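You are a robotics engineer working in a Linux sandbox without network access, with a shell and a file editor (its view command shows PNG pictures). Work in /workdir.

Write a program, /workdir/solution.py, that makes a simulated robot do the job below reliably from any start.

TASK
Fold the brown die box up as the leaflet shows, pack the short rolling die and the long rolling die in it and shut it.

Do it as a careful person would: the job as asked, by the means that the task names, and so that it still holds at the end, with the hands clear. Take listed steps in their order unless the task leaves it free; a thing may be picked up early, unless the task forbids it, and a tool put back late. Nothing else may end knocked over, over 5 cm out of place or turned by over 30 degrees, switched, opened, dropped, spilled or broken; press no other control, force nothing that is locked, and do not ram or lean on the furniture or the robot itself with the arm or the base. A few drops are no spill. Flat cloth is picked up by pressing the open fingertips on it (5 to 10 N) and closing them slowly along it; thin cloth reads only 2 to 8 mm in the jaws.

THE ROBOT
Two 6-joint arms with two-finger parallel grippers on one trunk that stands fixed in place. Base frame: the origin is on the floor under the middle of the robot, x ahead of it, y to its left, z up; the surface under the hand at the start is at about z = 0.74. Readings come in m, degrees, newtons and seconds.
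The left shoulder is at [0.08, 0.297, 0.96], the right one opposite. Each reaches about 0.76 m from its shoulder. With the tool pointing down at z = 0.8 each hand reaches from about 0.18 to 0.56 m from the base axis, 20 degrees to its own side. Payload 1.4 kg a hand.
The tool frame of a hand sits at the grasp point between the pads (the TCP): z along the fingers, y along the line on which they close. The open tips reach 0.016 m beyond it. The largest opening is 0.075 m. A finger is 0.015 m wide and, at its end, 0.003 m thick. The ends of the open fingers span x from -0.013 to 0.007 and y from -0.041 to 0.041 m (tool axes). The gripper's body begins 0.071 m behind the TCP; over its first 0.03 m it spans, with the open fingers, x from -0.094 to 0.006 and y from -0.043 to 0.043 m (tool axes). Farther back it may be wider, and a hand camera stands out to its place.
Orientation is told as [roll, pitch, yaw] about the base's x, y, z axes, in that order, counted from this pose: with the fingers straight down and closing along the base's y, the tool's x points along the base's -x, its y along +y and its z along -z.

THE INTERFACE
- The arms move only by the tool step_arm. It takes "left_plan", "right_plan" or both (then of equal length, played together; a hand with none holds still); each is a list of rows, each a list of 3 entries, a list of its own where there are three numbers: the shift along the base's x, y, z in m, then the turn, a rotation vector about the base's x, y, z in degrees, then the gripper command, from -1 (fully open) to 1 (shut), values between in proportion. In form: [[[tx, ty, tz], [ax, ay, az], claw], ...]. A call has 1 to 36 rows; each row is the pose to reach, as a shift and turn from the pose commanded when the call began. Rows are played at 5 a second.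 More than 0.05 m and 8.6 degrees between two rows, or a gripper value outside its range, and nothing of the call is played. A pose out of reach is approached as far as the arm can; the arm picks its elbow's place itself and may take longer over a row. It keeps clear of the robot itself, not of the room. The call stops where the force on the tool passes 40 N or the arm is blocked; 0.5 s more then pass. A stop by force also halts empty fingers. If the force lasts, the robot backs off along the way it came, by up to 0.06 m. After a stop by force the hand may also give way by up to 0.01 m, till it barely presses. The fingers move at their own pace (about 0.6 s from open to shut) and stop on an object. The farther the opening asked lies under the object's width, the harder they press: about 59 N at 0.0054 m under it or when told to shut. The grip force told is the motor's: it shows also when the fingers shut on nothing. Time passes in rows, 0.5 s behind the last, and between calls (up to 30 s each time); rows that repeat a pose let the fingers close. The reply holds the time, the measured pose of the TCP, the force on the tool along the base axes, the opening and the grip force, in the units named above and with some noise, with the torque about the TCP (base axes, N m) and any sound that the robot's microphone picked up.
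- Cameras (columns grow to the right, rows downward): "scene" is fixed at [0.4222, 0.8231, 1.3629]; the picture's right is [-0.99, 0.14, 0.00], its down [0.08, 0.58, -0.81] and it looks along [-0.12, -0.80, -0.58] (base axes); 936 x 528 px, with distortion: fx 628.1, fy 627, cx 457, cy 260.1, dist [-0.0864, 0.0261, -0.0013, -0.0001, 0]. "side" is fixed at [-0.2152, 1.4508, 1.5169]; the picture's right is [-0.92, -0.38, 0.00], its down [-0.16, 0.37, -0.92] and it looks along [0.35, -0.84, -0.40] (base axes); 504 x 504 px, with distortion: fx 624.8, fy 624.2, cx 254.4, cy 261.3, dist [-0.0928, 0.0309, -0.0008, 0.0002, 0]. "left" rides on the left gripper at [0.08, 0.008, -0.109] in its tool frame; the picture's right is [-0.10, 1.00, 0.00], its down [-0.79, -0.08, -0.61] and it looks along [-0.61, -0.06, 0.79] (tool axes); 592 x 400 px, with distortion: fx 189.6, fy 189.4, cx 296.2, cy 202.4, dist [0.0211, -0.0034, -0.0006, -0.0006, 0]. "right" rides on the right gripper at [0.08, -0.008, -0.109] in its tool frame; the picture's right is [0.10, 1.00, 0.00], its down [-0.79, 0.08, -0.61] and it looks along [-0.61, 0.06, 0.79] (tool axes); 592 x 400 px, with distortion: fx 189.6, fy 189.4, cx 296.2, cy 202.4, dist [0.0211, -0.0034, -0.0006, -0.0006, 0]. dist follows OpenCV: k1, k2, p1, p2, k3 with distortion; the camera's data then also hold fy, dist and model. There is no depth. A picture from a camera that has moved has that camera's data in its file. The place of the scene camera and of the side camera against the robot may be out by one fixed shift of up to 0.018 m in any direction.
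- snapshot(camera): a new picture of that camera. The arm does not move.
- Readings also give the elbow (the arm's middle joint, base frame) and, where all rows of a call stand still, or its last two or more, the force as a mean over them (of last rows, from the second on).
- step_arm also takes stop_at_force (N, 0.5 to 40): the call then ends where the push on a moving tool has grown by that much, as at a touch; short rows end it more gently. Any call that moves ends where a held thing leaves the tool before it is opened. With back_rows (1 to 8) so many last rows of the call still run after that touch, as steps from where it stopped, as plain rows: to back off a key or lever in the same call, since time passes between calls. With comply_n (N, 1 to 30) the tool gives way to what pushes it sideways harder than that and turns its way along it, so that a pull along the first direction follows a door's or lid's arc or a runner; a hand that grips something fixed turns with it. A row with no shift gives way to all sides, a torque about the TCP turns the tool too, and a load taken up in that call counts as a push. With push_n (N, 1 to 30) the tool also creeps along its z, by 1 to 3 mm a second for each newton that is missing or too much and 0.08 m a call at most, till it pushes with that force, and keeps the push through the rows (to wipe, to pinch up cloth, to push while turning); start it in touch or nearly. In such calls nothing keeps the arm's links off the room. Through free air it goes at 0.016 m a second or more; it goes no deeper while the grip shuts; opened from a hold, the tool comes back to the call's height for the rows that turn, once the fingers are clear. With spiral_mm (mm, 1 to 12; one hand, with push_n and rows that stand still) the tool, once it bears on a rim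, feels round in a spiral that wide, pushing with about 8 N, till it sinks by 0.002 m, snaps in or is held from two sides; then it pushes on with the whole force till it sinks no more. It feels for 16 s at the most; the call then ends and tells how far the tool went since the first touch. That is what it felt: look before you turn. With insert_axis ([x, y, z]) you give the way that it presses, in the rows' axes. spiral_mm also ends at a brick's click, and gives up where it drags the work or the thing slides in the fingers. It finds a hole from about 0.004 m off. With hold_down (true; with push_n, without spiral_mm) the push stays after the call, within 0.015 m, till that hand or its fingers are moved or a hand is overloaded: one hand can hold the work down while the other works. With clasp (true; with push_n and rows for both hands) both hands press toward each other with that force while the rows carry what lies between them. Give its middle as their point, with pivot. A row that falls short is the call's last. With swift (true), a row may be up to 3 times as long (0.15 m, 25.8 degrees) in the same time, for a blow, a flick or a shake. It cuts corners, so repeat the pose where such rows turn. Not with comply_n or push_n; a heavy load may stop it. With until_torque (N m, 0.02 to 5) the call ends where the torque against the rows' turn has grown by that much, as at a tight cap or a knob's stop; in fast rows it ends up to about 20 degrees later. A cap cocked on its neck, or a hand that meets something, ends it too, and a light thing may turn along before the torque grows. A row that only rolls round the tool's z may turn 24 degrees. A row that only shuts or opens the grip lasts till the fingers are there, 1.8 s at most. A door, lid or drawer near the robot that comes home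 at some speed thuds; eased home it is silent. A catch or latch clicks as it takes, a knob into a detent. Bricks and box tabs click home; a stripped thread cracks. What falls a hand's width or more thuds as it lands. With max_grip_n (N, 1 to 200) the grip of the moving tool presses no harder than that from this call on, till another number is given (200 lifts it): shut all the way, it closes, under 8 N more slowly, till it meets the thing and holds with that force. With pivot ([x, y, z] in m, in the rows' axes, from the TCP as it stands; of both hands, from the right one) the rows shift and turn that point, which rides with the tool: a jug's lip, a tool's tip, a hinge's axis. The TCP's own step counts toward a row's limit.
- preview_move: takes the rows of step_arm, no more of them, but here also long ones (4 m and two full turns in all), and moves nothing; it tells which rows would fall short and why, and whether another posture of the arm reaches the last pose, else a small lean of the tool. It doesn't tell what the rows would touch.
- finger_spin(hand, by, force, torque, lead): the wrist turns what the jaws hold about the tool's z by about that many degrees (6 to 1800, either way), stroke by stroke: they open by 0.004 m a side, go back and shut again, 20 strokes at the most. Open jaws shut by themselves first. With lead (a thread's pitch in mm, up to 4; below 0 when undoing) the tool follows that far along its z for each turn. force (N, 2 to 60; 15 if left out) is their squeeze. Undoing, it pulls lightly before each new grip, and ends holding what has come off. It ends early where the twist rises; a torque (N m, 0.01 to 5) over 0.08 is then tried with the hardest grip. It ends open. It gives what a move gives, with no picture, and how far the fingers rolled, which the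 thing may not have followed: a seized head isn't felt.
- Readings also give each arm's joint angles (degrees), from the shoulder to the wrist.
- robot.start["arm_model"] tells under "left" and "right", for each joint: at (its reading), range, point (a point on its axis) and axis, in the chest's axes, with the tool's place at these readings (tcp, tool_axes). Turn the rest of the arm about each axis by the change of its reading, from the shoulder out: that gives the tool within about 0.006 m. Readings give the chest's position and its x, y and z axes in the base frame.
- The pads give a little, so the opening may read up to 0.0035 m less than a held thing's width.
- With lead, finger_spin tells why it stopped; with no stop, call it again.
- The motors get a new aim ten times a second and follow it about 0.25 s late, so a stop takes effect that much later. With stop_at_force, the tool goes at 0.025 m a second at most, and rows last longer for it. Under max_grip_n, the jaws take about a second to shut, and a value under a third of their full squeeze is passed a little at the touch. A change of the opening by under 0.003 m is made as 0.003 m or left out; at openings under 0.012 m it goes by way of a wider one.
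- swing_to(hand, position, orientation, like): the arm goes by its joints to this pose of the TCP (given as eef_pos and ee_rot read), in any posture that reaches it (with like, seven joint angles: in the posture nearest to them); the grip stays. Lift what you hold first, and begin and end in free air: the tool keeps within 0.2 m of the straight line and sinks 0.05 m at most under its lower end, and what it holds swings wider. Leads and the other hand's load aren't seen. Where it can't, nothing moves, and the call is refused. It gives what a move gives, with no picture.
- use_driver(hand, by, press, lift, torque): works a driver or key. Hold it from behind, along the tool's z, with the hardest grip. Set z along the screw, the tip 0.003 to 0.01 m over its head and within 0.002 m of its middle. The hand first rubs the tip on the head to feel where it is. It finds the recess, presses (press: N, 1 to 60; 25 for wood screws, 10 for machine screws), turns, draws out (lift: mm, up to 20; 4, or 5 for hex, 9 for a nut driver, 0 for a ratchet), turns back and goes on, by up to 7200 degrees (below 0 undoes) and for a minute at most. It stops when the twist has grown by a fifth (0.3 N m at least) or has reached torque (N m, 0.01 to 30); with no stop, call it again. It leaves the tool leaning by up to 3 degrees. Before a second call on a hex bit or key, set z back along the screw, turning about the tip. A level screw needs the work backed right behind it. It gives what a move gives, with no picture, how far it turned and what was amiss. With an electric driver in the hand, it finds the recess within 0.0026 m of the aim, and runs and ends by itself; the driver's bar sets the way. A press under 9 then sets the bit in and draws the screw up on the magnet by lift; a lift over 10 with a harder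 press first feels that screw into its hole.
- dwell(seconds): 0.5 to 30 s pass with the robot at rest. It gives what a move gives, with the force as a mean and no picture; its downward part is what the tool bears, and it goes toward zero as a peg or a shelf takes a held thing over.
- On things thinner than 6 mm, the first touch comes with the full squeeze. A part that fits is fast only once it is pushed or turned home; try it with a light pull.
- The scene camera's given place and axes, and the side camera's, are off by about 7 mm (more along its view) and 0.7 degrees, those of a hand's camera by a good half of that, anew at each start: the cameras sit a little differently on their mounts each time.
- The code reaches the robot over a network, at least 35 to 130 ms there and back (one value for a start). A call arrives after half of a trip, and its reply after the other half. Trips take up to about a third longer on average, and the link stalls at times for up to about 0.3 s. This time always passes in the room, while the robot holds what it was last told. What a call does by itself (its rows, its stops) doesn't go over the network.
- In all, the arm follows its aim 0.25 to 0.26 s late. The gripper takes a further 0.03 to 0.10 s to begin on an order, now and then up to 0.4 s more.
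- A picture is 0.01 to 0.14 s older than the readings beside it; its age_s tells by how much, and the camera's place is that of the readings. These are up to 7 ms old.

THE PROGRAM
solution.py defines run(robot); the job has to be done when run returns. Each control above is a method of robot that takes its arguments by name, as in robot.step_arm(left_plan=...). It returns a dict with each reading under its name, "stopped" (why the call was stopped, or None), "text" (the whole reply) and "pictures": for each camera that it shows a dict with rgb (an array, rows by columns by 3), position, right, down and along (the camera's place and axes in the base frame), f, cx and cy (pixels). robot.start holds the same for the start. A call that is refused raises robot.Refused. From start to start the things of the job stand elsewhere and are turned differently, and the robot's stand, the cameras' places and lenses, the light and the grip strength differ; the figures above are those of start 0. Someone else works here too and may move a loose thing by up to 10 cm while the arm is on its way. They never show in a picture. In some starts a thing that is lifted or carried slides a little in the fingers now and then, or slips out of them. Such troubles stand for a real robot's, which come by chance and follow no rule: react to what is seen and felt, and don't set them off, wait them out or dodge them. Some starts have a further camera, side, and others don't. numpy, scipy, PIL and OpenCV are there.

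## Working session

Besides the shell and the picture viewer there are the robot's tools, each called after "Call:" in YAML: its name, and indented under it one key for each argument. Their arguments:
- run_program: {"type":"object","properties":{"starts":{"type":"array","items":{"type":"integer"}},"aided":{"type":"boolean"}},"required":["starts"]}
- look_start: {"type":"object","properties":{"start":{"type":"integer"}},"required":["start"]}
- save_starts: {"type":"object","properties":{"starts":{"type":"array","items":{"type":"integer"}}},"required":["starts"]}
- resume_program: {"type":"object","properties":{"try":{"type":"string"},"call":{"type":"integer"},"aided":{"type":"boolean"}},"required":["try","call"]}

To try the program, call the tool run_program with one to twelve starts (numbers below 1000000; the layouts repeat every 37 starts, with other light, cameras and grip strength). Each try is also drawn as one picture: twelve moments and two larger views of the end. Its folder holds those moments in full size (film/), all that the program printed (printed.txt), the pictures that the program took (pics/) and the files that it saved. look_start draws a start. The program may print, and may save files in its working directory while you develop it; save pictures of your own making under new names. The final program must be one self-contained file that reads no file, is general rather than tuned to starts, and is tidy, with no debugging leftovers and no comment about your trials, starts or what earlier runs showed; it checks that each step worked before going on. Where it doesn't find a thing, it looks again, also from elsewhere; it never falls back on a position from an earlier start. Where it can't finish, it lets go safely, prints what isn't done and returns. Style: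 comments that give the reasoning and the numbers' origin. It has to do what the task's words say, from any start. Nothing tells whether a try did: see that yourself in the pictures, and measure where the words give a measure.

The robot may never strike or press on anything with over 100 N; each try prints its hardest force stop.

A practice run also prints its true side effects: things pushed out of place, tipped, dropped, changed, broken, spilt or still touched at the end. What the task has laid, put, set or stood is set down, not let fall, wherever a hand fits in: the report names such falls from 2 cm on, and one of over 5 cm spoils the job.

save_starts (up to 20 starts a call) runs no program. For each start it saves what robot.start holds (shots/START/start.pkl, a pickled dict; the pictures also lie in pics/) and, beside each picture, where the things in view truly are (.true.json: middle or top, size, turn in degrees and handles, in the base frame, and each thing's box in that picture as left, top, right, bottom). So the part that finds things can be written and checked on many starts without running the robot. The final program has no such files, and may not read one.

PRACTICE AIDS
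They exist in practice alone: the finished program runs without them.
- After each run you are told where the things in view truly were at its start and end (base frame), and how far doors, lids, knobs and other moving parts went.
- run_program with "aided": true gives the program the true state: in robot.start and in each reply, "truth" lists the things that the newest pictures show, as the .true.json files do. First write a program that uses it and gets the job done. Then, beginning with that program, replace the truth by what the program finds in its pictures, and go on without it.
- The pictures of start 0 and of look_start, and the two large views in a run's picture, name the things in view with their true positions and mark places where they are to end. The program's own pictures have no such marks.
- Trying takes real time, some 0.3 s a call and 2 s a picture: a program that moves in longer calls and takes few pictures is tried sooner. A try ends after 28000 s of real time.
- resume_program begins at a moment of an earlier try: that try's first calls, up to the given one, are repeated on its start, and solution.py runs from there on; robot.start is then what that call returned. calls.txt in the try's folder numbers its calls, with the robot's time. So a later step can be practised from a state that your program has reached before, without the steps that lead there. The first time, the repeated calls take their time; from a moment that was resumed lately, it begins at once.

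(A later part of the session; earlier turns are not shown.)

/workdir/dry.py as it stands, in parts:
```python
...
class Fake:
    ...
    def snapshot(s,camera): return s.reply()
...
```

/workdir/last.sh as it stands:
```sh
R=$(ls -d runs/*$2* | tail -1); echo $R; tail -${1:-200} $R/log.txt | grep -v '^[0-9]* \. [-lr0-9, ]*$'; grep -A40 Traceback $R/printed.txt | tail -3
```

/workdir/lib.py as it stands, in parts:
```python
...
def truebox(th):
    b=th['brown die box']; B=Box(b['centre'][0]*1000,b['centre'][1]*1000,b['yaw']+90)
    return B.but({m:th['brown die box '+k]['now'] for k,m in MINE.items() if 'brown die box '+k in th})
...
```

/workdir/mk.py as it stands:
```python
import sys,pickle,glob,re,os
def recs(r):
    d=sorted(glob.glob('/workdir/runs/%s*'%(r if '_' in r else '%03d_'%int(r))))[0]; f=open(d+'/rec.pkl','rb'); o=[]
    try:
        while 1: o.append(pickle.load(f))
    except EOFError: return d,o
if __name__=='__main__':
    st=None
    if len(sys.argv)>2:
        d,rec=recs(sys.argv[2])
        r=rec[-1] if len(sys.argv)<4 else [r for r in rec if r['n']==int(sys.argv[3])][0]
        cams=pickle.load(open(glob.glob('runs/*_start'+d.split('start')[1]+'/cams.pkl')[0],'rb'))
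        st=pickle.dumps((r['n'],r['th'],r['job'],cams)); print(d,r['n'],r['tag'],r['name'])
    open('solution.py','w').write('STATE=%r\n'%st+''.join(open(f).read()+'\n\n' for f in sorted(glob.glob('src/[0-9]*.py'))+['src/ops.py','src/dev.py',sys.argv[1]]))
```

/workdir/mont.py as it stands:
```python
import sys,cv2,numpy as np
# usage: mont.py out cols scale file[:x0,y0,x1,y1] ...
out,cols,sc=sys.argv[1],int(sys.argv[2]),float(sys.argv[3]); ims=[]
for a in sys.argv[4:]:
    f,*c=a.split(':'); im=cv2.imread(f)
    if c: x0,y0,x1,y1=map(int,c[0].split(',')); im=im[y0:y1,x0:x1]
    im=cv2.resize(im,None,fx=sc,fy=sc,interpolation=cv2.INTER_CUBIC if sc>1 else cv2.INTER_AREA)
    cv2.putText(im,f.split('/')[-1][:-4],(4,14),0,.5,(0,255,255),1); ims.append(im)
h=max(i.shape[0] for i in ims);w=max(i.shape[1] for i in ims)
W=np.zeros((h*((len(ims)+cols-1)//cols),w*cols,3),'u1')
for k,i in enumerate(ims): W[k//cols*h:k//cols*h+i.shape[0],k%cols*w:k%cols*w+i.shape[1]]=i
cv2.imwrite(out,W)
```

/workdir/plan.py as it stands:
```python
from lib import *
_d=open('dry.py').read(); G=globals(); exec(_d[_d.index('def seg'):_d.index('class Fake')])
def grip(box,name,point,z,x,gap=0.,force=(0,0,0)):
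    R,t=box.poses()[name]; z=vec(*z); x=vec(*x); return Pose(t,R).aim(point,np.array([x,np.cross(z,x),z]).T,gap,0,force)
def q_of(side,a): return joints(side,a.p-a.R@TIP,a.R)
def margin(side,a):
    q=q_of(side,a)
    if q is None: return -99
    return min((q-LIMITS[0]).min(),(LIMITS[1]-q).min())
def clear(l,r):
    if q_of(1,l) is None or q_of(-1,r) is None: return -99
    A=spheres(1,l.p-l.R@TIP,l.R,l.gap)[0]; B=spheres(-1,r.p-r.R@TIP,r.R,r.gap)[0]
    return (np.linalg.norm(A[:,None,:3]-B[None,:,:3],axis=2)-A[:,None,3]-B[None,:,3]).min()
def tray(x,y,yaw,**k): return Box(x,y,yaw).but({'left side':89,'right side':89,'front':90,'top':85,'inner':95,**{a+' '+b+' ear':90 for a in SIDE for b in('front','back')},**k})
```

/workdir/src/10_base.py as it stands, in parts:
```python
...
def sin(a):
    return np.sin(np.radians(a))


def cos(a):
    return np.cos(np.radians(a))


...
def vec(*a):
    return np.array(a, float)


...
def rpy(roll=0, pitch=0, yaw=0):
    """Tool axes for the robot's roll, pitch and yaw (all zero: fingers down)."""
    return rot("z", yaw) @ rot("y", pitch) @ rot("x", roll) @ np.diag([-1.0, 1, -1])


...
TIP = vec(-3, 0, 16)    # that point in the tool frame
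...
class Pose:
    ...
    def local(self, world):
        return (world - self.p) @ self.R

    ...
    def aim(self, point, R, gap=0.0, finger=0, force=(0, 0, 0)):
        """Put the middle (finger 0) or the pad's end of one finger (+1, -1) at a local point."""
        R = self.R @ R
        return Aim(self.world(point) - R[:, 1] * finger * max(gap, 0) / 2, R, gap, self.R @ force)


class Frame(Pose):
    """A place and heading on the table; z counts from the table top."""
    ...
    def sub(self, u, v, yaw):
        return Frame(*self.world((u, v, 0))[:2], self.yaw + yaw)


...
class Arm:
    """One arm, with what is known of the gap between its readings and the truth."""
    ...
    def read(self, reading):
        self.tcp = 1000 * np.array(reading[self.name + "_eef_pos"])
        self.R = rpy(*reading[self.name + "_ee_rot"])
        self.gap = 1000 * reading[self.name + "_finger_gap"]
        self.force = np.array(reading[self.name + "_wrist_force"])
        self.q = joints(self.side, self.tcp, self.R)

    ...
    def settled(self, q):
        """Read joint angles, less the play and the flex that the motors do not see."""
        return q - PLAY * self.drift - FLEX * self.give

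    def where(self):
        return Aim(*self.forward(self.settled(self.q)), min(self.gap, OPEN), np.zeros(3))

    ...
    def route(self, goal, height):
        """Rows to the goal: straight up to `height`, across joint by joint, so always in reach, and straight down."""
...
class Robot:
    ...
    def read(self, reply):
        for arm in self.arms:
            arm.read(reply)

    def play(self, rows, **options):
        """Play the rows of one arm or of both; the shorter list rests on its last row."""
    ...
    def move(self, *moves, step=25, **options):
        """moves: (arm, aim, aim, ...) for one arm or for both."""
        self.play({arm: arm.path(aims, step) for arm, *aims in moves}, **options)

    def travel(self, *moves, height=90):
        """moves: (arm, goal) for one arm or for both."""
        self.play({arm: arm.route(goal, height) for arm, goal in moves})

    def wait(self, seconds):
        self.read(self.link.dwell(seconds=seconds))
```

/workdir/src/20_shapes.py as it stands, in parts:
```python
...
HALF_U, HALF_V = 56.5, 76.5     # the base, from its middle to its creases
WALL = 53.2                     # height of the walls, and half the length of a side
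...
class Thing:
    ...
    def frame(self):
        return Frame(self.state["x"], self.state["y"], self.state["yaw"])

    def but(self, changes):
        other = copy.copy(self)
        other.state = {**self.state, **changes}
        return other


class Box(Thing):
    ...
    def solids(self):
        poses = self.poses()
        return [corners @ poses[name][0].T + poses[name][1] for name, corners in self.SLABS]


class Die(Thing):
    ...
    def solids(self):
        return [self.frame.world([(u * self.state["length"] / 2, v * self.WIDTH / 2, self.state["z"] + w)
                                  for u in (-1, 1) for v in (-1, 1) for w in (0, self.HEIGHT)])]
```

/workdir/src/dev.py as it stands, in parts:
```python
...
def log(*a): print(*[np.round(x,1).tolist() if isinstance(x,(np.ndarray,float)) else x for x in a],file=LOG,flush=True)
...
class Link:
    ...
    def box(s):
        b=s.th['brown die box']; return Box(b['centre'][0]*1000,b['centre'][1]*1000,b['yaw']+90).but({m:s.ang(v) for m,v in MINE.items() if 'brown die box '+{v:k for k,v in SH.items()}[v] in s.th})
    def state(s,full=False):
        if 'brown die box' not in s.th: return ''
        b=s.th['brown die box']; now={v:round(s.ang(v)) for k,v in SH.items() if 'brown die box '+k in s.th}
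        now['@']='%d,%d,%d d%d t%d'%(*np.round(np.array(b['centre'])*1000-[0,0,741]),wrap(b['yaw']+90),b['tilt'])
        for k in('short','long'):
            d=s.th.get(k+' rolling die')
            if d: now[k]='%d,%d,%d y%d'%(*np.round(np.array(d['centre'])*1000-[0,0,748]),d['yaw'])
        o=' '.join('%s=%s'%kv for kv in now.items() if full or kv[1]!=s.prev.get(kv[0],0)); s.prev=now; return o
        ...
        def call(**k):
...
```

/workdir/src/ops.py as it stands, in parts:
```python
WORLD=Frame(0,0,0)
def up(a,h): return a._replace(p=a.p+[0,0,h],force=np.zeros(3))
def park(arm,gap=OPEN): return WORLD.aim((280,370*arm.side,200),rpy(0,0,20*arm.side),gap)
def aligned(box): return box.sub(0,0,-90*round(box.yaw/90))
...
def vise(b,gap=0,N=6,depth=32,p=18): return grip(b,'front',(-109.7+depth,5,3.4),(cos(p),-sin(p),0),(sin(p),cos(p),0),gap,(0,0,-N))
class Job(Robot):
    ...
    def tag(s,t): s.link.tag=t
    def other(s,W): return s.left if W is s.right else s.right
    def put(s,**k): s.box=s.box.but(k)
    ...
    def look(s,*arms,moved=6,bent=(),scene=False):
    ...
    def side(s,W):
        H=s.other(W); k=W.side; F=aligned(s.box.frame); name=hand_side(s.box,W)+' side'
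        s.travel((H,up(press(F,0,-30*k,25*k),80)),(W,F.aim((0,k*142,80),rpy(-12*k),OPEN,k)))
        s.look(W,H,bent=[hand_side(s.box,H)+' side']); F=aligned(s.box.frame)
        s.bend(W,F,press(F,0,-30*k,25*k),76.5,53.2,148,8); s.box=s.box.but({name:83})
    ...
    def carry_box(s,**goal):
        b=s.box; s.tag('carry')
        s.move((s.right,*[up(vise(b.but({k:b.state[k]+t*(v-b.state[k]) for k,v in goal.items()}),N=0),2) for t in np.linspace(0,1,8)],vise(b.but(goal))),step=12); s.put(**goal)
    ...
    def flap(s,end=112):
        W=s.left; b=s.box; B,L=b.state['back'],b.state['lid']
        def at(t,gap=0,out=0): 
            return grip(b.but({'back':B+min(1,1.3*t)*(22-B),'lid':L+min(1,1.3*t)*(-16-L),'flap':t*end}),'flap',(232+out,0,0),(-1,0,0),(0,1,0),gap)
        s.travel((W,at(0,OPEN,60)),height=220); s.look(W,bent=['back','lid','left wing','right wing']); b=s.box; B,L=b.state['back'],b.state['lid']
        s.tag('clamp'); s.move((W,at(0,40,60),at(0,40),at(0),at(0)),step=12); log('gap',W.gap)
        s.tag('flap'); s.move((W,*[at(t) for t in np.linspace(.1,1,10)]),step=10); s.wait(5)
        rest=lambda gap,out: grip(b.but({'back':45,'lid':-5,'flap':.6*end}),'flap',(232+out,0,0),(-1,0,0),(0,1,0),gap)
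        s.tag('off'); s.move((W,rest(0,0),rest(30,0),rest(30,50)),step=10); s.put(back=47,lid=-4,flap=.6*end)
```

View /workdir/v/a.png

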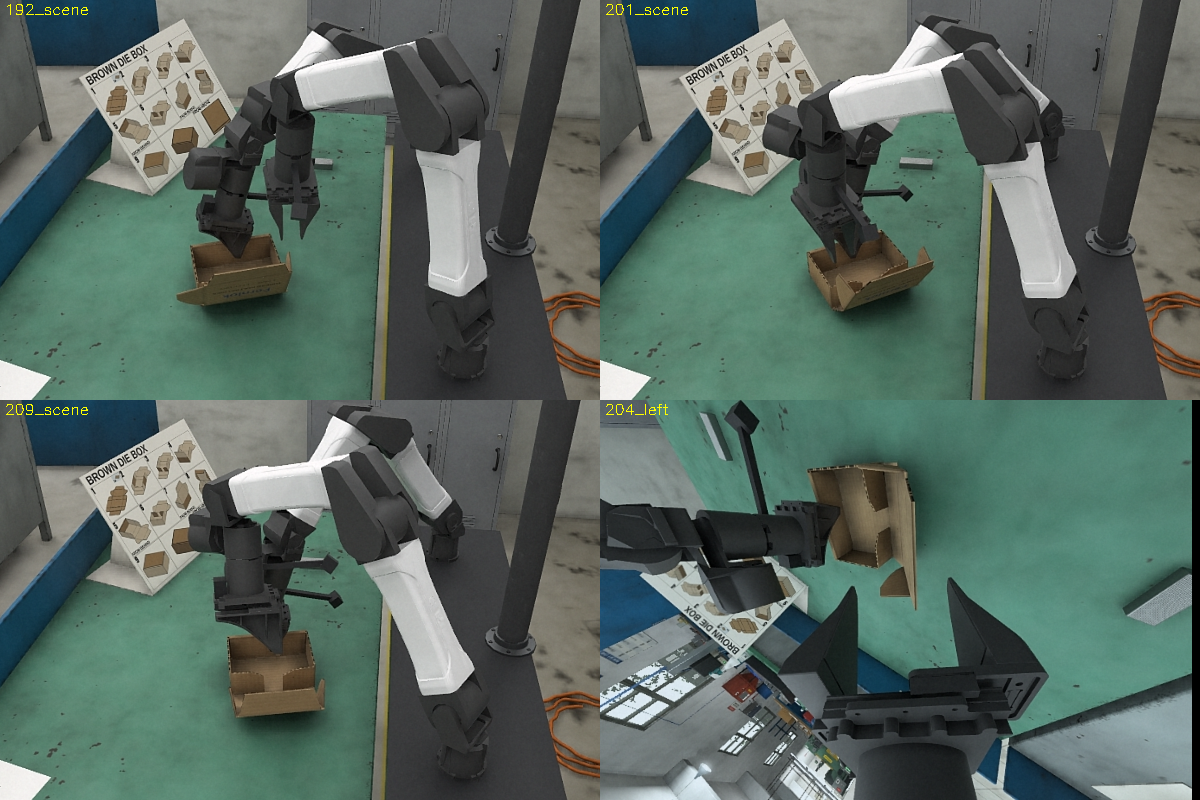

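```bash
cd /workdir
cat >> src/ops.py <<'EOF'
    def let_go(s):
        W=s.right; b=s.box
        s.tag('letgo'); s.move((W,vise(b,0,0),vise(b,30,0),vise(b,30,0),vise(b,30,0,-30)),step=10)
    def pack(s,W,die,u,v):
        O=s.other(W); yaw=(die.yaw-20*W.side+90)%180-90+20*W.side; a=WORLD.aim((*die.p[:2],6),rpy(0,0,yaw),55)
        s.travel((W,up(a,50)),(O,park(O)),height=150); s.move((W,a,a._replace(gap=0),a._replace(gap=0)),step=12)
        s.move((W,up(a,40)._replace(gap=0)),step=10); s.wait(1); log('force',W.force,W.gap)
        at=lambda z,gap=0,w=0: aligned(s.box.frame).aim((-v,u,z),rpy(),gap,0,(0,0,w))
        s.travel((W,at(100,0,2)),height=170); s.look(W,bent=['back','lid'])
        s.tag('in'); s.move((W,at(70,0,2),at(15,0,2),at(8,0,0)),step=8)
        s.tag('open'); s.move((W,at(8,34),at(8,34),at(30,34),at(110,34)),step=8); s.wait(1); log('force',W.force)
    def shut(s):
        W,H=s.left,s.right; F=aligned(s.box.frame); e=lambda a: vec(0,cos(a),sin(a)); x=0
        hinge=lambda B: vec(x,HALF_U,1.5)+WALL*e(B)
        def lid(B,L,N=0,r=80,off=0,ahead=0):
            d=B+L; return F.aim(hinge(B)+r*e(d)+(3.5+off)*e(d-90),rpy(-np.interp(d,[35,90,145,180],[62,55,45,30])),0,0,N*e(d+90)+(0,-ahead,0))
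        def flap(L,Fl,N=0,off=0,r=44,deep=10):
            lean=np.interp(Fl,[60,110],[20,35]); d=90+L+Fl; n=e(lean-40)
            p=hinge(90)+102.8*e(90+L)+r*e(d)+(1.5+off)*-n+deep*e(lean-130); R=rpy(0,-lean,90)
            return F.aim(p+7*R[:,0],R,45,0,N*n)
        B,L=s.box.state['back'],s.box.state['lid']; f=s.box.state['flap']
        s.travel((W,lid(B,L,off=25)),(H,flap(55,f,off=45)),height=150)
        s.tag('lid1'); s.move((W,lid(B,L),lid(B+15,L,1.7),lid(55,22,1.7),lid(72,26,1.8)),step=10)
        s.tag('lid2'); s.move((W,lid(82,32,2),lid(88,42,2)),step=8)
        s.tag('lid3'); s.move((W,lid(89,55,2.5)),step=8); s.link.snapshot(camera='right'); s.link.snapshot(camera='scene')
        s.tag('flap1'); s.move((H,flap(55,f),flap(55,f+10,5),flap(55,85,6)),(W,lid(89,55,2.5),lid(89,55,2.5),lid(89,55,2.5),lid(89,55,2.5),lid(89,55,2.5),lid(89,55,3,ahead=2)),step=8)
        s.tag('flap2'); s.move((H,flap(55,100,5.5,deep=5),flap(57,113,5.5,deep=-3)),step=6); s.link.snapshot(camera='right'); s.link.snapshot(camera='scene')
        s.tag('tuck'); s.move((H,*[flap(L,113-(L-57)/3,7,r=44-(L-55)*1.5,deep=0) for L in np.linspace(59,72,7)]),(W,*[lid(89,L,4,ahead=2) for L in np.linspace(59,72,7)]),step=8); s.link.snapshot(camera='right')
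        s.tag('away'); s.move((H,up(flap(72,105,0,30,20,0),10)),(W,lid(89,74,4)),step=8)
        s.tag('press'); s.move((W,lid(90,82,6),lid(90,90,10)),step=5); s.wait(6)
        s.tag('off'); s.move((W,lid(90,90,0),lid(90,90,0,off=60)),step=8); s.wait(5); s.link.snapshot(camera='right'); s.link.snapshot(camera='scene')
EOF
cat > src/e10.py <<'EOF'
def go(L,j):
    j.put(back=17,lid=17,flap=57); j.carry_box(x=390,y=0,yaw=90); j.let_go()
    for W,n,u,v in (j.left,'short',-14,28),(j.right,'long',19,-12):
        d=L.th[n+' rolling die']; j.pack(W,Frame(d['centre'][0]*1000,d['centre'][1]*1000,d['yaw']),u,v)
    j.look(j.right,bent=['back','lid','flap'])
    j.shut()
EOF
python3 mk.py src/e10.py 033_start22 161; python3 dry.py v
```

```text
/workdir/runs/033_start22 161 off step_arm
162 carry clear 32 margin 62 body/motor@9 T3
163 letgo clear 7 margin 51 motor/motor@11 T6
164 . clear 0 margin 7 motor/motor@0 T10
165 . clear 58 margin 52 BODY T12
166 . clear 68 margin 51 BODY T14
168 . clear 97 margin 9 BODY T20
169 in clear 66 margin 27 BODY T23
170 open clear 66 margin 22 BODY T26
172 . clear 73 margin 14 BODY T31
173 . clear 58 margin 52 BODY T34
174 . clear 69 margin 51 BODY T35
176 . clear 97 margin 0 BODY T41
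177 in clear 105 margin 20 BODY T44
178 open clear 105 margin 15 BODY T48
180 . clear 99 margin 5 BODY T54
181 lid1 clear 102 margin 26 BODY T58
182 lid2 clear 86 margin 38 finger/finger@7 T61
183 lid3 clear 82 margin 48 finger/finger@2 T62
186 flap1 clear -2 margin 49 finger/finger@10 T65
187 flap2 clear -9 margin 53 finger/finger@3 T66
190 tuck clear -14 margin 51 body/finger@6 T68
192 away clear 0 margin 54 body/finger@0 T70
193 press clear 41 margin 61 body/finger@1 T71
195 off clear 21 margin 52 finger/finger@12 T81
last: ['196', '.'] .
```

```bash
cd /workdir; python3 - <<'EOF'
s=open('src/ops.py').read()
s=s.replace("def lid(B,L,N=0,r=80,off=0,ahead=0):\n            d=B+L;","def lid(B,L,N=0,off=0,ahead=0):\n            d=B+L; r=np.interp(d,[100,140],[80,62]); N=N*80/r;").replace("[35,90,145,180],[62,55,45,30]","[35,90,145,180],[62,55,52,42]").replace("lean=np.interp(Fl,[60,110],[20,35])","lean=np.interp(Fl,[60,110],[27,40])")
open('src/ops.py','w').write(s)
s=open('src/e10.py').read()
s=s.replace("j.carry_box","j.travel((j.left,park(j.left)),height=220); j.carry_box")
open('src/e10.py','w').write(s)
EOF
python3 mk.py src/e10.py 033_start22 161; python3 dry.py
```

```text
/workdir/runs/033_start22 161 off step_arm
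162 . clear 62 margin 7 body/motor@0 T3
177 . clear 97 margin 0 BODY T44
181 . clear 99 margin 5 BODY T57
187 flap1 clear 19 margin 43 finger/finger@10 T68
188 flap2 clear 1 margin 48 finger/finger@3 T69
191 tuck clear -2 margin 45 finger/finger@0 T71
last: ['197', '.'] .
```

```bash
cd /workdir; cat > side.py <<'EOF'
"""side view of the hands and the box at given calls of the dry run or of a real run: side.py out call..."""
from plan import *
def view(box,arms,S=2.2,txt=''):
    F=box.frame; im=np.full((int(260*S),int(400*S),3),255,'u1')
    P=lambda w: (np.stack([F.local(w)[...,1*0]+190,255-F.local(w)[...,2]],-1)*S).astype(np.int32)
    for so in box.solids(): cv2.polylines(im,[cv2.convexHull(P(so))],True,(30,90,160),1)
    for a,c in zip(arms,((200,0,0),(0,130,0))):
        if a is None: continue
        g=max(a.gap,0); O=a.p-a.R@TIP
        for f in(-1,1):
            pts=[(x,f*(g/2+t),16-d) for d,x0,T in((0,-10,3),(20,-27,6),(40,-45,11),(60,-66,18),(75,-90,24)) for x in(5,x0) for t in(0,T)]
            cv2.polylines(im,[cv2.convexHull(P(np.array(pts)@a.R.T+O))],True,c,1)
        cv2.polylines(im,[cv2.convexHull(P(np.array([(x,y,z) for x in(-94,6) for y in(-43,43) for z in(-71,-101)])@a.R.T+O))],True,c,1)
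    cv2.putText(im,txt,(5,15),0,.5,(0,0,0)); return im
if __name__=='__main__':
    o=mk.recs(sys.argv[1])[1] if sys.argv[1]!='dry' else None
    ims=[]
    for e in o:
        if str(e['n']) in sys.argv[2:]:
            d=pickle.loads(e['job']); A=[]
            for a in d['arms']:
                arm=Arm.__new__(Arm); arm.__dict__.update(a); A.append(arm.where())
            ims.append(view(truebox(e['th']),A,1.5,'%d %s'%(e['n'],e['tag'])))
    while len(ims)%2: ims.append(ims[0]*0)
    cv2.imwrite('v/a.png',np.vstack([np.hstack(ims[i:i+2]) for i in range(0,len(ims),2)]))
EOF
cat > p1.py <<'EOF'
from side import *
b=tray(390,0,90,back=89,**{'left wing':85,'right wing':85}); F=b.frame.sub(0,0,-90);e=lambda a: vec(0,cos(a),sin(a)); x=0
hinge=lambda B: vec(x,HALF_U,1.5)+WALL*e(B)
def lid(B,L,N=0,off=0,ahead=0):
    d=B+L; r=np.interp(d,[100,140],[80,62]); return F.aim(hinge(B)+r*e(d)+(3.5+off)*e(d-90),rpy(-np.interp(d,[35,90,145,180],[62,55,52,42])),0,0,N*e(d+90)+(0,-ahead,0))
def flap(L,Fl,N=0,off=0,r=44,deep=10):
    lean=np.interp(Fl,[60,110],[27,40]); d=90+L+Fl; n=e(lean-40)
    p=hinge(90)+102.8*e(90+L)+r*e(d)+(1.5+off)*-n+deep*e(lean-130); R=rpy(0,-lean,90)
    return F.aim(p+7*R[:,0],R,45,0,N*n)
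ims=[view(b.but({'lid':L,'flap':Fl}),[lid(89,L),flap(L,Fl,r=r,deep=dp)],1.5) for L,Fl,r,dp in((55,57,44,10),(55,85,44,10),(57,113,44,-3),(72,108,19,0))]
cv2.imwrite('v/a.png',np.vstack([np.hstack(ims[i:i+2]) for i in range(0,len(ims),2)]))
EOF
python3 p1.py
```

```text
(no output)
```

View /workdir/v/a.png

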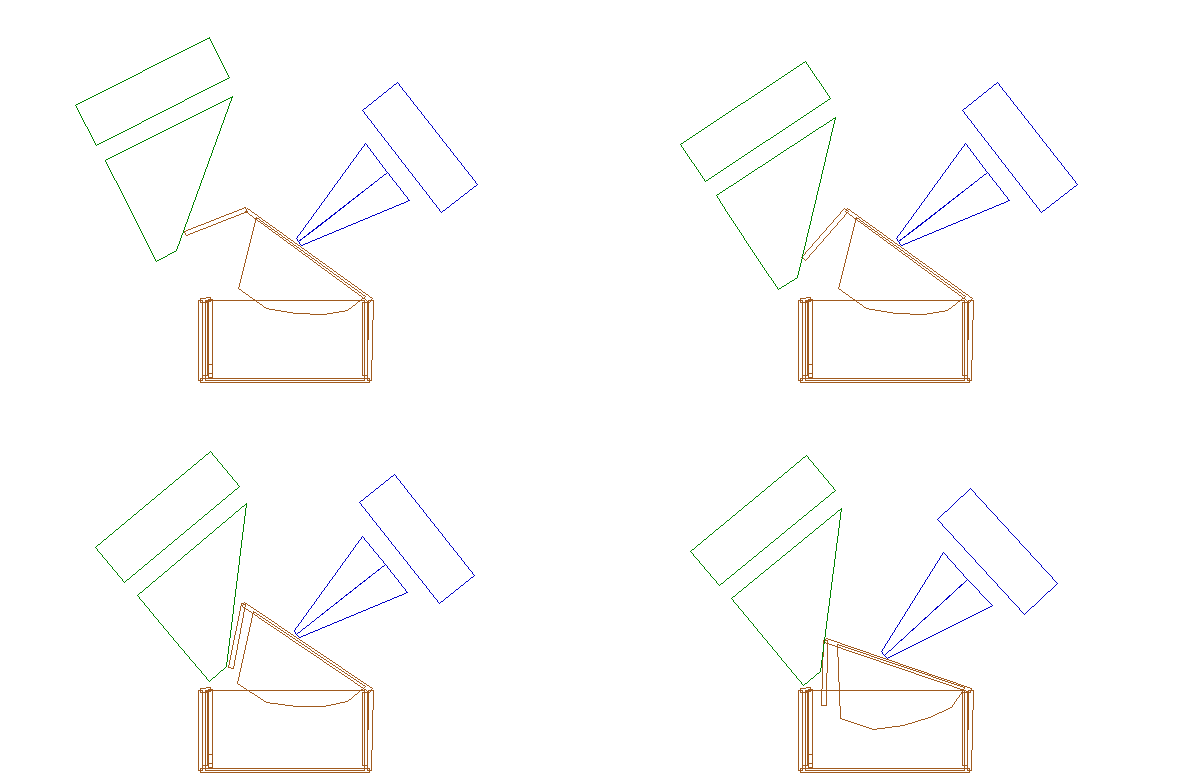

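```bash
cd /workdir; sed -i 's/lean=np.interp(Fl,\[60,110\],\[27,40\])/lean=np.interp(Fl+2*(L-55),[60,110,135],[27,42,54])/' src/ops.py; python3 mk.py src/e10.py 033_start22 161; python3 dry.py
```

```text
/workdir/runs/033_start22 161 off step_arm
162 . clear 62 margin 7 body/motor@0 T3
177 . clear 97 margin 0 BODY T44
181 . clear 99 margin 5 BODY T57
187 flap1 clear 19 margin 43 finger/finger@10 T68
188 flap2 clear 10 margin 43 finger/finger@3 T69
191 tuck clear 6 margin 33 finger/finger@0 T71
last: ['197', '.'] .
```

Call:
resume_program:
  try: "033_start22"
  call: 161
  aided: true

```text
start 22: the program ran to its end; ended at 609 s after 41 calls; force stops 0; side effects: none; picture: runs/034_start22/film.png
truly, at the start (base frame, m): brown die box middle [0.362, -0.063, 0.741], turned -86.0 degrees; short rolling die middle [0.464, 0.232, 0.748], turned -105.0 degrees; brown die box inside top [0.364, -0.063, 0.743], turned -86.0 degrees; long rolling die middle [0.285, -0.327, 0.748], turned -23.0 degrees; brown die box left side middle [0.355, 0.04, 0.741], turned to -0.0 degrees (shut 90.0, open 0.0); brown die box left front ear middle [0.272, 0.033, 0.741], turned to -0.0 degrees (shut 90.0, open 0.0); brown die box left back ear middle [0.437, 0.046, 0.741], turned to 0.0 degrees (shut 90.0, open 0.0); brown die box front wall middle [0.279, -0.07, 0.741], turned to -0.0 degrees (shut 90.0, open 0.0); brown die box right front ear middle [0.288, -0.172, 0.741], turned to -0.0 degrees (shut 90.0, open 0.0); brown die box right side middle [0.37, -0.166, 0.741], turned to -0.0 degrees (shut 90.0, open 0.0); brown die box wall top middle [0.25, -0.072, 0.741], turned to -0.0 degrees (shut 90.0, open 0.0); brown die box back wall middle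 [0.446, -0.057, 0.741], turned to -0.0 degrees (shut 90.0, open 0.0); brown die box left lid wing middle [0.519, 0.039, 0.741], turned to 0.0 degrees (shut 90.0, open 0.0); brown die box inner wall middle [0.22, -0.074, 0.741], turned to -0.0 degrees (shut 90.0, open 0.0); brown die box right back ear middle [0.453, -0.16, 0.741], turned to 0.0 degrees (shut 90.0, open 0.0); brown die box lid middle [0.523, -0.051, 0.741], turned to -0.0 degrees (shut 90.0, open 0.0)
truly, at the end (base frame, m): brown die box middle [0.387, -0.009, 0.741], turned -1.0 degrees; short rolling die middle [0.352, -0.02, 0.751], turned -177.0 degrees; brown die box inside top [0.387, -0.007, 0.743], turned -1.0 degrees; long rolling die middle [0.4, 0.011, 0.758], turned 1.0 degrees; brown die box wall top middle [0.386, -0.062, 0.795], turned to 84.1 degrees (shut 90.0, open 0.0); brown die box front wall middle [0.386, -0.066, 0.768], turned to 89.5 degrees (shut 90.0, open 0.0); brown die box inner wall middle [0.386, -0.058, 0.769], turned to 95.1 degrees (shut 90.0, open 0.0); brown die box right back ear middle [0.435, 0.046, 0.768], turned to 86.0 degrees (shut 90.0, open 0.0); brown die box left back ear middle [0.34, 0.049, 0.768], turned to 82.8 degrees (shut 90.0, open 0.0); brown die box right side middle [0.463, -0.01, 0.768], turned to 89.3 degrees (shut 90.0, open 0.0); brown die box left side middle [0.31, -0.007, 0.768], turned to 89.0 degrees (shut 90.0, open 0.0); brown die box back wall middle [0.388, 0.074, 0.744], turned to 6.0 degrees (shut 90.0, open 0.0); brown die box lid middle [0.389, 0.15, 0.761], turned to 9.8 degrees (shut 90.0, open 0.0); brown die box right lid wing middle [0.464, 0.146, 0.779], turned to 80.7 degrees (shut 90.0, open 0.0); brown die box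 left lid wing middle [0.314, 0.149, 0.779], turned to 80.9 degrees (shut 90.0, open 0.0); brown die box lid flap middle [0.39, 0.207, 0.795], turned to 54.3 degrees (shut 90.0, open 0.0)
truly, parts that move: brown die box left side turns from 90 (shut) to 0 (open) degrees: -0 at the start, -0 to 89.2 on the way, 89 at the end; brown die box left front ear turns from 90 (shut) to 0 (open) degrees: -0 at the start, -0 to 89.9 on the way, 89.6 at the end; brown die box left back ear turns from 90 (shut) to 0 (open) degrees: 0 at the start, 0 to 85.8 on the way, 82.8 at the end; brown die box front wall turns from 90 (shut) to 0 (open) degrees: -0 at the start, -0 to 90.5 on the way, 89.5 at the end; brown die box right front ear turns from 90 (shut) to 0 (open) degrees: -0 at the start, -0 to -0 on the way, -0 at the end; brown die box right side turns from 90 (shut) to 0 (open) degrees: -0 at the start, -0 to 89.4 on the way, 89.3 at the end; brown die box wall top turns from 90 (shut) to 0 (open) degrees: -0 at the start, -0 to 84.1 on the way, 84.1 at the end; brown die box back wall turns from 90 (shut) to 0 (open) degrees: -0 at the start, -0 to 43.2 on the way, 6 at the end
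```

```bash
cd /workdir; sh last.sh; R=$(ls -d runs/* | tail -1)/pics; python3 mont.py v/a.png 3 0.8 $(ls $R/*scene.png | tail -3 | sed 's/$/:150,50,750,450/') $(ls $R/*right.png | tail -3)
```

```text
runs/034_start22
162 . l0,1,0 Ls=89 Rs=89 Lf=90 Rf=90 Lb=83 Rb=86 F=90 T=83 I=97 B=17 Lid=18 Lw=81 Rw=81 Fl=57 @=386,-2,0 d105 t0 short=347,418,0 y-179 long=344,-415,0 y0
163 carry r-4,2,-1 g9 T=84 B=15 Lid=17 @=385,-2,2 d91 t1
164 letgo r-1,1,0 I=95 B=16 @=385,-1,0 d91 t0
166 . l-2,0,-3 g28 short=347,416,0 y-178
167 . l-2,0,-3 g28 short=348,416,41 y-178
168 . short=349,416,41 y-178
force [0.0, -0.9, -4.8] 27.8
169 . l-6,-6,-3 g28 short=355,-21,91 y-180
   look 136 0.91 err x+4 Lw+7 Lb+7 Rw+2 Rb+4 l[0.1, 0.0, -0.9] r[-0.7, 2.9, 1.7]
171 in l-7,-4,-1 g28 short=352,-19,3 y-179
172 open l-6,-3,-1 B=15 @=387,-9,0 d89 t0 short=352,-18,3 y-175
force [0.6, -0.8, -2.5]
175 . r-3,1,-2 g28 long=344,-417,0 y0
176 . r0,0,-4 g28 long=349,-418,38 y0
force [2.5, -0.3, -6.5] 27.8
178 . r-6,2,-15 g28 long=389,17,79 y1
   look 160 0.98 err x+5 y+4 F-2 B+3 Lid-3 Fl+2 Lw+2 Lb+7 Rw+2 Rb+4 l[0.1, 0.0, -0.9] r[-0.2, 0.3, -0.6]
180 in r-1,0,12 g28 long=399,12,19 y-1
181 open r-1,0,-1 long=400,12,10 y0
force [0.9, 0.4, -1.9]
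   look 195 0.98 err x+5 y+3 B+2 Lid-2 Fl+2 Lw+2 Lb+7 Rb+4 l[0.1, 0.0, -0.9] r[0.0, 0.1, -0.1]
184 . l1,-1,1 r2,-3,-2 B=0 Lid=3 Fl=54
185 lid1 l-2,-4,2 B=6 Lid=10
186 lid2 l-1,-4,-4 
187 lid3 l-3,-1,-9 
190 flap1 l-4,-5,-9 r2,27,12 
191 flap2 r2,22,15 
194 tuck l-8,-1,-14 r2,25,23 
196 away l-8,4,-18 r-3,-1,2 
197 press l-11,18,-23 short=352,-19,3 y-176
199 off l0,1,-4 short=352,-20,3 y-177 long=400,11,10 y1
```

View /workdir/v/a.png

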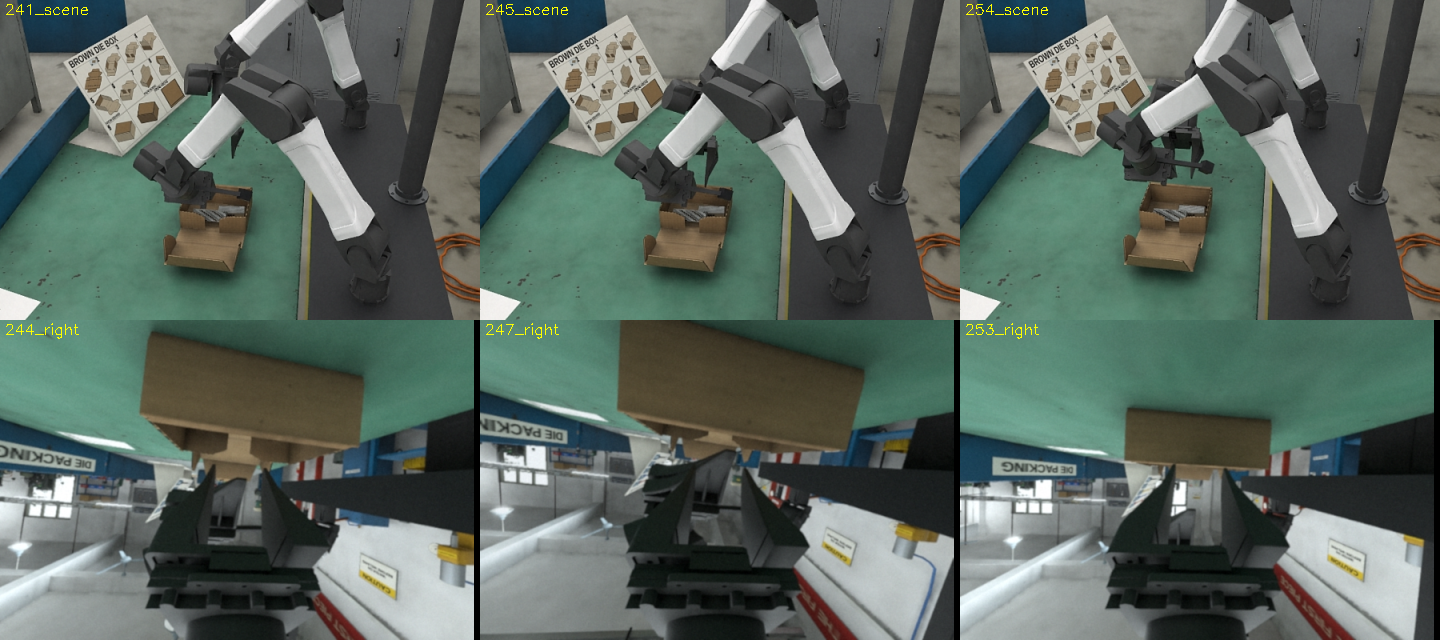

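```bash
cd /workdir; python3 - <<'EOF'
s=open('src/10_base.py').read()
s=s.replace("""        self.play({arm: arm.route(goal, height) for arm, goal in moves})
""","""        self.play({arm: arm.route(goal, height) for arm, goal in moves})
        for arm, _ in moves:
            # A quick move may overshoot; the next one is led from where the joints have stuck.
            arm.q_aim = arm.settled(arm.q)
""")
open('src/10_base.py','w').write(s)
s=open('src/ops.py').read()
s=s.replace("a=WORLD.aim((*die.p[:2],6),rpy(0,0,yaw),55)","a=WORLD.aim((*die.p[:2],8),rpy(0,0,yaw),55)")
s=s.replace("at(15,0,2),at(8,0,0)","at(16,0,2),at(10,0,0)").replace("at(8,34),at(8,34),at(30,34),at(110,34)","at(10,33),at(10,33),at(30,33),at(110,33)").replace("s.wait(1); log('force',W.force)","").replace("s.wait(1); log('force',W.force,W.gap)","")
s=s.replace("s.travel((W,lid(B,L,off=25)),(H,flap(55,f,off=45)),height=150)","a=lid(B,L,off=15); s.travel((W,a._replace(p=a.p+F.R@(0,60,0))),(H,flap(55,f,off=45)),height=170); s.move((W,a),step=15)")
open('src/ops.py','w').write(s)
s=open('src/e10.py').read()
s=s.replace("-14,28","-22,28").replace("19,-12","24,-12")
open('src/e10.py','w').write(s)
EOF
python3 mk.py src/e10.py 033_start22 161; python3 dry.py
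```

```text
/workdir/runs/033_start22 161 off step_arm
162 . clear 62 margin 7 body/motor@0 T3
184 flap1 clear 19 margin 43 finger/finger@10 T64
185 flap2 clear 10 margin 43 finger/finger@3 T66
188 tuck clear 6 margin 33 finger/finger@0 T68
last: ['194', '.'] .
```

Call:
resume_program:
  try: "033_start22"
  call: 161
  aided: true

```text
start 22: the program ran to its end; ended at 604 s after 38 calls; force stops 0; side effects: none; picture: runs/035_start22/film.png
truly, at the start (base frame, m): brown die box middle [0.362, -0.063, 0.741], turned -86.0 degrees; short rolling die middle [0.464, 0.232, 0.748], turned -105.0 degrees; brown die box inside top [0.364, -0.063, 0.743], turned -86.0 degrees; long rolling die middle [0.285, -0.327, 0.748], turned -23.0 degrees; brown die box left side middle [0.355, 0.04, 0.741], turned to -0.0 degrees (shut 90.0, open 0.0); brown die box left front ear middle [0.272, 0.033, 0.741], turned to -0.0 degrees (shut 90.0, open 0.0); brown die box left back ear middle [0.437, 0.046, 0.741], turned to 0.0 degrees (shut 90.0, open 0.0); brown die box front wall middle [0.279, -0.07, 0.741], turned to -0.0 degrees (shut 90.0, open 0.0); brown die box right front ear middle [0.288, -0.172, 0.741], turned to -0.0 degrees (shut 90.0, open 0.0); brown die box right side middle [0.37, -0.166, 0.741], turned to -0.0 degrees (shut 90.0, open 0.0); brown die box wall top middle [0.25, -0.072, 0.741], turned to -0.0 degrees (shut 90.0, open 0.0); brown die box back wall middle [0.446, -0.057, 0.741], turned to -0.0 degrees (shut 90.0, open 0.0); brown die box left lid wing middle [0.519, 0.039, 0.741], turned to 0.0 degrees (shut 90.0, open 0.0); brown die box inner wall middle [0.22, -0.074, 0.741], turned to -0.0 degrees (shut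 90.0, open 0.0); brown die box right back ear middle [0.453, -0.16, 0.741], turned to 0.0 degrees (shut 90.0, open 0.0); brown die box lid middle [0.523, -0.051, 0.741], turned to -0.0 degrees (shut 90.0, open 0.0)
truly, at the end (base frame, m): brown die box middle [0.386, -0.009, 0.741], turned 2.0 degrees; short rolling die middle [0.357, -0.022, 0.751], turned -178.0 degrees; brown die box inside top [0.386, -0.007, 0.743], turned 2.0 degrees; long rolling die middle [0.397, 0.013, 0.751], turned 2.0 degrees; brown die box wall top middle [0.387, -0.062, 0.795], turned to 84.1 degrees (shut 90.0, open 0.0); brown die box front wall middle [0.387, -0.066, 0.768], turned to 89.5 degrees (shut 90.0, open 0.0); brown die box inner wall middle [0.387, -0.059, 0.769], turned to 95.1 degrees (shut 90.0, open 0.0); brown die box lid flap middle [0.383, 0.09, 0.87], turned to 66.9 degrees (shut 90.0, open 0.0); brown die box right side middle [0.463, -0.007, 0.768], turned to 88.8 degrees (shut 90.0, open 0.0); brown die box left back ear middle [0.336, 0.046, 0.768], turned to 82.7 degrees (shut 90.0, open 0.0); brown die box left side middle [0.309, -0.011, 0.768], turned to 88.9 degrees (shut 90.0, open 0.0); brown die box lid middle [0.382, 0.104, 0.808], turned to 67.1 degrees (shut 90.0, open 0.0); brown die box right back ear middle [0.432, 0.05, 0.768], turned to 80.9 degrees (shut 90.0, open 0.0); brown die box left lid wing middle [0.305, 0.084, 0.813], turned to 73.2 degrees (shut 90.0, open 0.0); brown die box right lid wing middle [0.46, 0.089, 0.813], turned to 73.1 degrees (shut 90.0, open 0.0); brown die box back wall middle [0.383, 0.073, 0.749], turned to 16.8 degrees (shut 90.0, open 0.0)
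truly, parts that move: brown die box left side turns from 90 (shut) to 0 (open) degrees: -0 at the start, -0 to 89 on the way, 88.9 at the end; brown die box left front ear turns from 90 (shut) to 0 (open) degrees: -0 at the start, -0 to 89.9 on the way, 89.6 at the end; brown die box left back ear turns from 90 (shut) to 0 (open) degrees: 0 at the start, 0 to 82.9 on the way, 82.7 at the end; brown die box front wall turns from 90 (shut) to 0 (open) degrees: -0 at the start, -0 to 90.4 on the way, 89.5 at the end; brown die box right front ear turns from 90 (shut) to 0 (open) degrees: -0 at the start, -0 to 90 on the way, 89.9 at the end; brown die box right side turns from 90 (shut) to 0 (open) degrees: -0 at the start, -0 to 89.3 on the way, 88.8 at the end; brown die box wall top turns from 90 (shut) to 0 (open) degrees: -0 at the start, -0 to 84.1 on the way, 84.1 at the end; brown die box back wall turns from 90 (shut) to 0 (open) degrees: -0 at the start, -0.1 to 23.6 on the way, 16.8 at the end
```

```bash
cd /workdir; sh last.sh; R=$(ls -d runs/* | tail -1)/pics; python3 mont.py v/a.png 3 0.8 $(ls $R/*scene.png | tail -3 | sed 's/$/:150,50,750,450/') $(ls $R/*right.png | tail -3)
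```

```text
runs/035_start22
162 . l0,1,0 Ls=89 Rs=89 Lf=90 Rf=90 Lb=83 Rb=86 F=90 T=83 I=97 B=17 Lid=18 Lw=81 Rw=81 Fl=57 @=386,-2,0 d105 t0 short=347,418,0 y-179 long=344,-415,0 y0
163 carry r-4,3,0 g8 T=84 B=15 Lid=17 @=385,-1,2 d91 t1
164 letgo r-1,1,0 I=95 @=385,-1,0 d91 t0
166 . l-1,-1,-3 g28 short=347,415,0 y-178
167 . l-2,-1,-3 g28 short=348,415,40 y-178
168 . l-4,-3,-7 g28 short=356,-26,84 y-179
   look 120 0.90 err x+4 Lw+7 Lb+7 Rw+2 Rb+4 l[0.1, -0.0, -1.0] r[-0.7, 2.9, 1.7]
170 in l-1,1,-1 g28 B=14 @=385,-3,0 d91 t0 short=357,-22,3 y-178
171 open l-1,3,-1 Lid=16 @=385,-10,0 d91 t0 short=358,-22,3 y-178
173 . r-2,3,-2 g28 long=344,-413,0 y1
174 . r1,3,-4 g28 long=349,-414,39 y1
175 . r-3,3,-3 g28 long=393,24,90 y2
   look 179 0.97 err x+5 y+3 B+2 Lid-2 Fl+2 Lw+2 Lb+7 Rw+2 Rb+4 l[0.1, -0.0, -1.0] r[-0.0, 0.4, 0.1]
177 in r1,-4,-1 g28 long=397,12,4 y1
178 open r2,-4,-1 Rb=77 @=386,-9,0 d92 t0 short=357,-22,3 y-178 long=397,12,3 y2
   look 191 0.97 err x+4 y+4 Fl+2 Lw+2 Lb+7 Rs+2 Rb+13 l[0.1, -0.0, -1.0] r[-0.0, -0.1, -0.4]
182 lid1 l0,-4,3 Rb=80 B=22 Lid=76 Fl=61
183 lid2 l0,-4,1 Rb=81 B=24 Lid=84 Fl=82
184 lid3 l0,-5,4 B=23 Lid=85 Fl=88
187 flap1 l0,-8,3 r0,26,10 Lw=80
188 flap2 r-1,21,13 
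191 tuck l0,-4,8 r-1,25,22 B=20 Lid=88 Lw=79 Fl=93
193 away l1,-2,7 r-3,1,1 B=18 Lid=89 Lw=78 Rw=80 Fl=95
194 press l4,0,-6 B=0 Lid=114 Lw=74 Rw=74 Fl=114
195 . long=397,13,3 y2
196 off l-3,-1,-1 B=17 Lid=67 Lw=73 Rw=73 Fl=67
```

View /workdir/v/a.png

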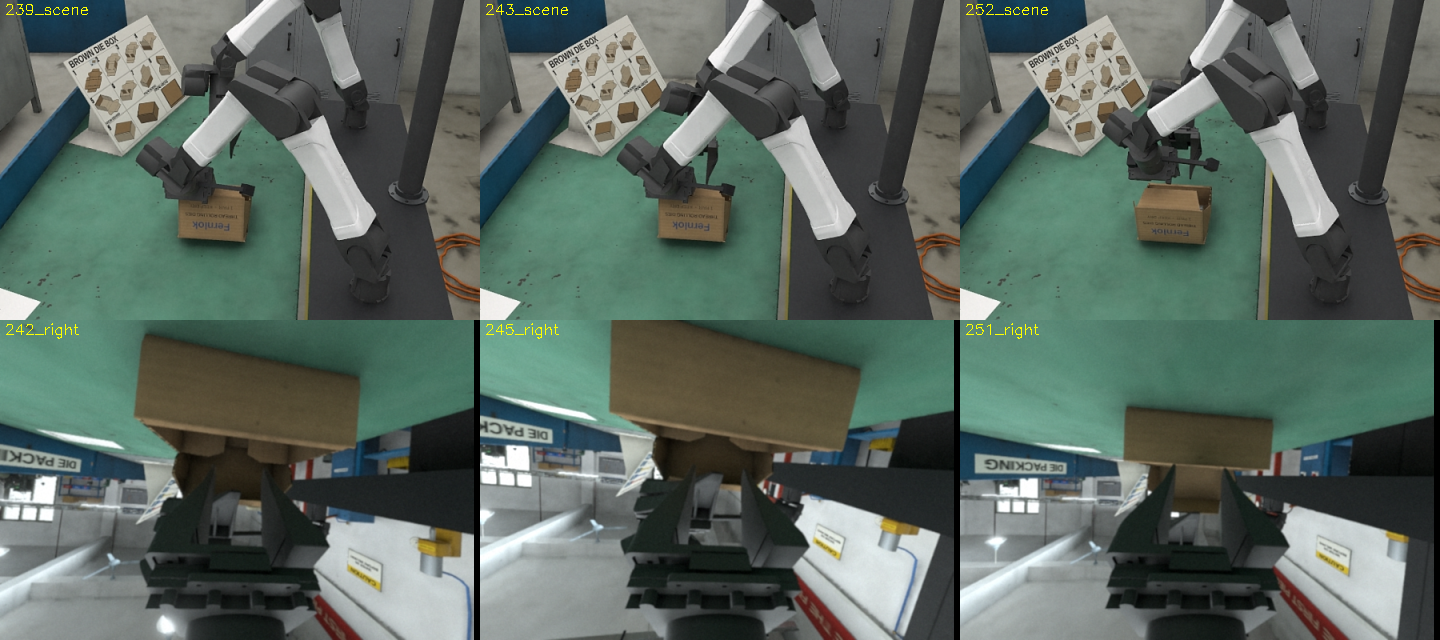

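```bash
cd /workdir
python3 - <<'EOF'
s=open('src/ops.py').read()
s=s[:s.index("    def shut(s):")]
s=s.replace("s.tag('open'); s.move((W,at(10,33),at(10,33),at(30,33),at(110,33)),step=8); ","""
        for a in at(10,24),at(10,28),at(10,33),at(20,33),at(40,33),at(110,33): s.tag('open'); s.move((W,a),step=8); log(W.gap)""")
s+='''    def back_again(s):
        W=s.left; F=aligned(s.box.frame); x=-5; e=lambda a: vec(0,cos(a),sin(a))
        at=lambda a,r,N=0: F.aim(vec(x,HALF_U,1.5)+r*e(a)+3*e(a-90),rpy(-56),0,0,N*e(a+90))
        s.travel((W,at(8,170)),height=170)
        s.tag('under'); s.move((W,at(12,110),at(25,70,2),at(45,47,4)),step=10)
        s.tag('raise'); s.move((W,*[at(a,45,5) for a in(55,65,75,82,88)]),step=10); s.wait(7)
        s.tag('off'); s.move((W,at(75,45,3),at(55,45),at(30,60),at(20,120),at(25,200)),step=14)
        s.put(back=50,lid=20)
    def shut(s):
        W,H=s.left,s.right; F=aligned(s.box.frame); e=lambda a: vec(0,cos(a),sin(a)); x=0
        hinge=lambda B: vec(x,HALF_U,1.5)+WALL*e(B)
        def lid(B,L,on=1,off=0,r=38,N=0,ahead=0):
            d=B+L; f=on*(3.3*e(d+90)*38/r+1.2*e(d))+N*e(d+90)+(0,-ahead,0)
            return F.aim(hinge(B)+r*e(d)+(3.5+off)*e(d-90),rpy(-np.interp(d,[35,90,145,180],[62,55,52,42])),0,0,f)
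        def flap(L,Fl,N=0,off=0,r=44,deep=10):
            lean=np.interp(Fl+2*(L-55),[60,110,135],[27,42,54]); d=90+L+Fl; n=e(lean-40)
            p=hinge(90)+102.8*e(90+L)+r*e(d)+(1.5+off)*-n+deep*e(lean-130); R=rpy(0,-lean,90)
            return F.aim(p+7*R[:,0],R,45,0,N*n)
        def stop(off=0,fy=0,fz=0): return F.aim(vec(x,-58,56)+off*e(145),rpy(0,-55,90),45,0,(0,fy,-fz))
        B,L=s.box.state['back'],s.box.state['lid']; f=s.box.state['flap']
        a=lid(B,L,0,off=12); s.travel((W,a._replace(p=a.p+F.R@(0,70,0))),(H,stop(25)),height=170); s.tag('stop'); s.move((W,a),(H,stop(0),stop(0,0,3),stop(0,1,8)),step=10)
        s.tag('lid1'); s.move((W,lid(B,L,0),lid(B+8,L),lid(72,L+3)),(H,stop(0,2,8),stop(0,2.5,8)),step=6)
        s.tag('lid2'); s.move((W,lid(80,L+6),lid(88,32)),step=6)
        s.tag('lid3'); s.move((W,lid(89,45)),step=6)
        s.tag('lid4'); s.move((W,lid(89,55)),step=6); s.wait(4); s.link.snapshot(camera='right'); s.link.snapshot(camera='scene')
        s.tag('unstop'); s.move((H,stop(0,0,0),stop(25),flap(55,f,off=20)),step=10)
        s.tag('flap1'); s.move((H,flap(55,f),flap(55,f+10,5),flap(55,85,6)),(W,lid(89,55),lid(89,55),lid(89,55),lid(89,55),lid(89,55,ahead=2)),step=8)
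        s.tag('flap2'); s.move((H,flap(55,100,5.5,deep=5),flap(57,113,5.5,deep=-3)),step=6); s.link.snapshot(camera='right'); s.link.snapshot(camera='scene')
        s.tag('tuck'); s.move((H,*[flap(L,113-(L-57)/3,7,r=44-(L-55)*1.5,deep=0) for L in np.linspace(59,72,7)]),(W,*[lid(89,L,N=4,ahead=2) for L in np.linspace(59,72,7)]),step=8); s.link.snapshot(camera='right')
        s.tag('away'); s.move((H,up(flap(72,105,0,30,20,0),10)),(W,lid(89,74,N=4)),step=8)
        s.tag('press'); s.move((W,lid(90,82,N=8),lid(90,90,N=15)),step=5); s.wait(6)
        s.tag('off'); s.move((W,lid(90,90,0),lid(90,90,0,off=60)),step=8); s.wait(5); s.link.snapshot(camera='right'); s.link.snapshot(camera='scene')
'''
open('src/ops.py','w').write(s)
s=open('src/e10.py').read()
s=s.replace("j.let_go()","j.back_again(); j.let_go()")
open('src/e10.py','w').write(s)
EOF
python3 mk.py src/e10.py 033_start22 161; python3 dry.py
```

```text
/workdir/runs/033_start22 161 off step_arm
162 . clear 62 margin 7 body/motor@0 T3
203 flap2 clear 21 margin 43 finger/finger@3 T99
206 tuck clear 21 margin 33 finger/finger@0 T101
last: ['212', '.'] .
```

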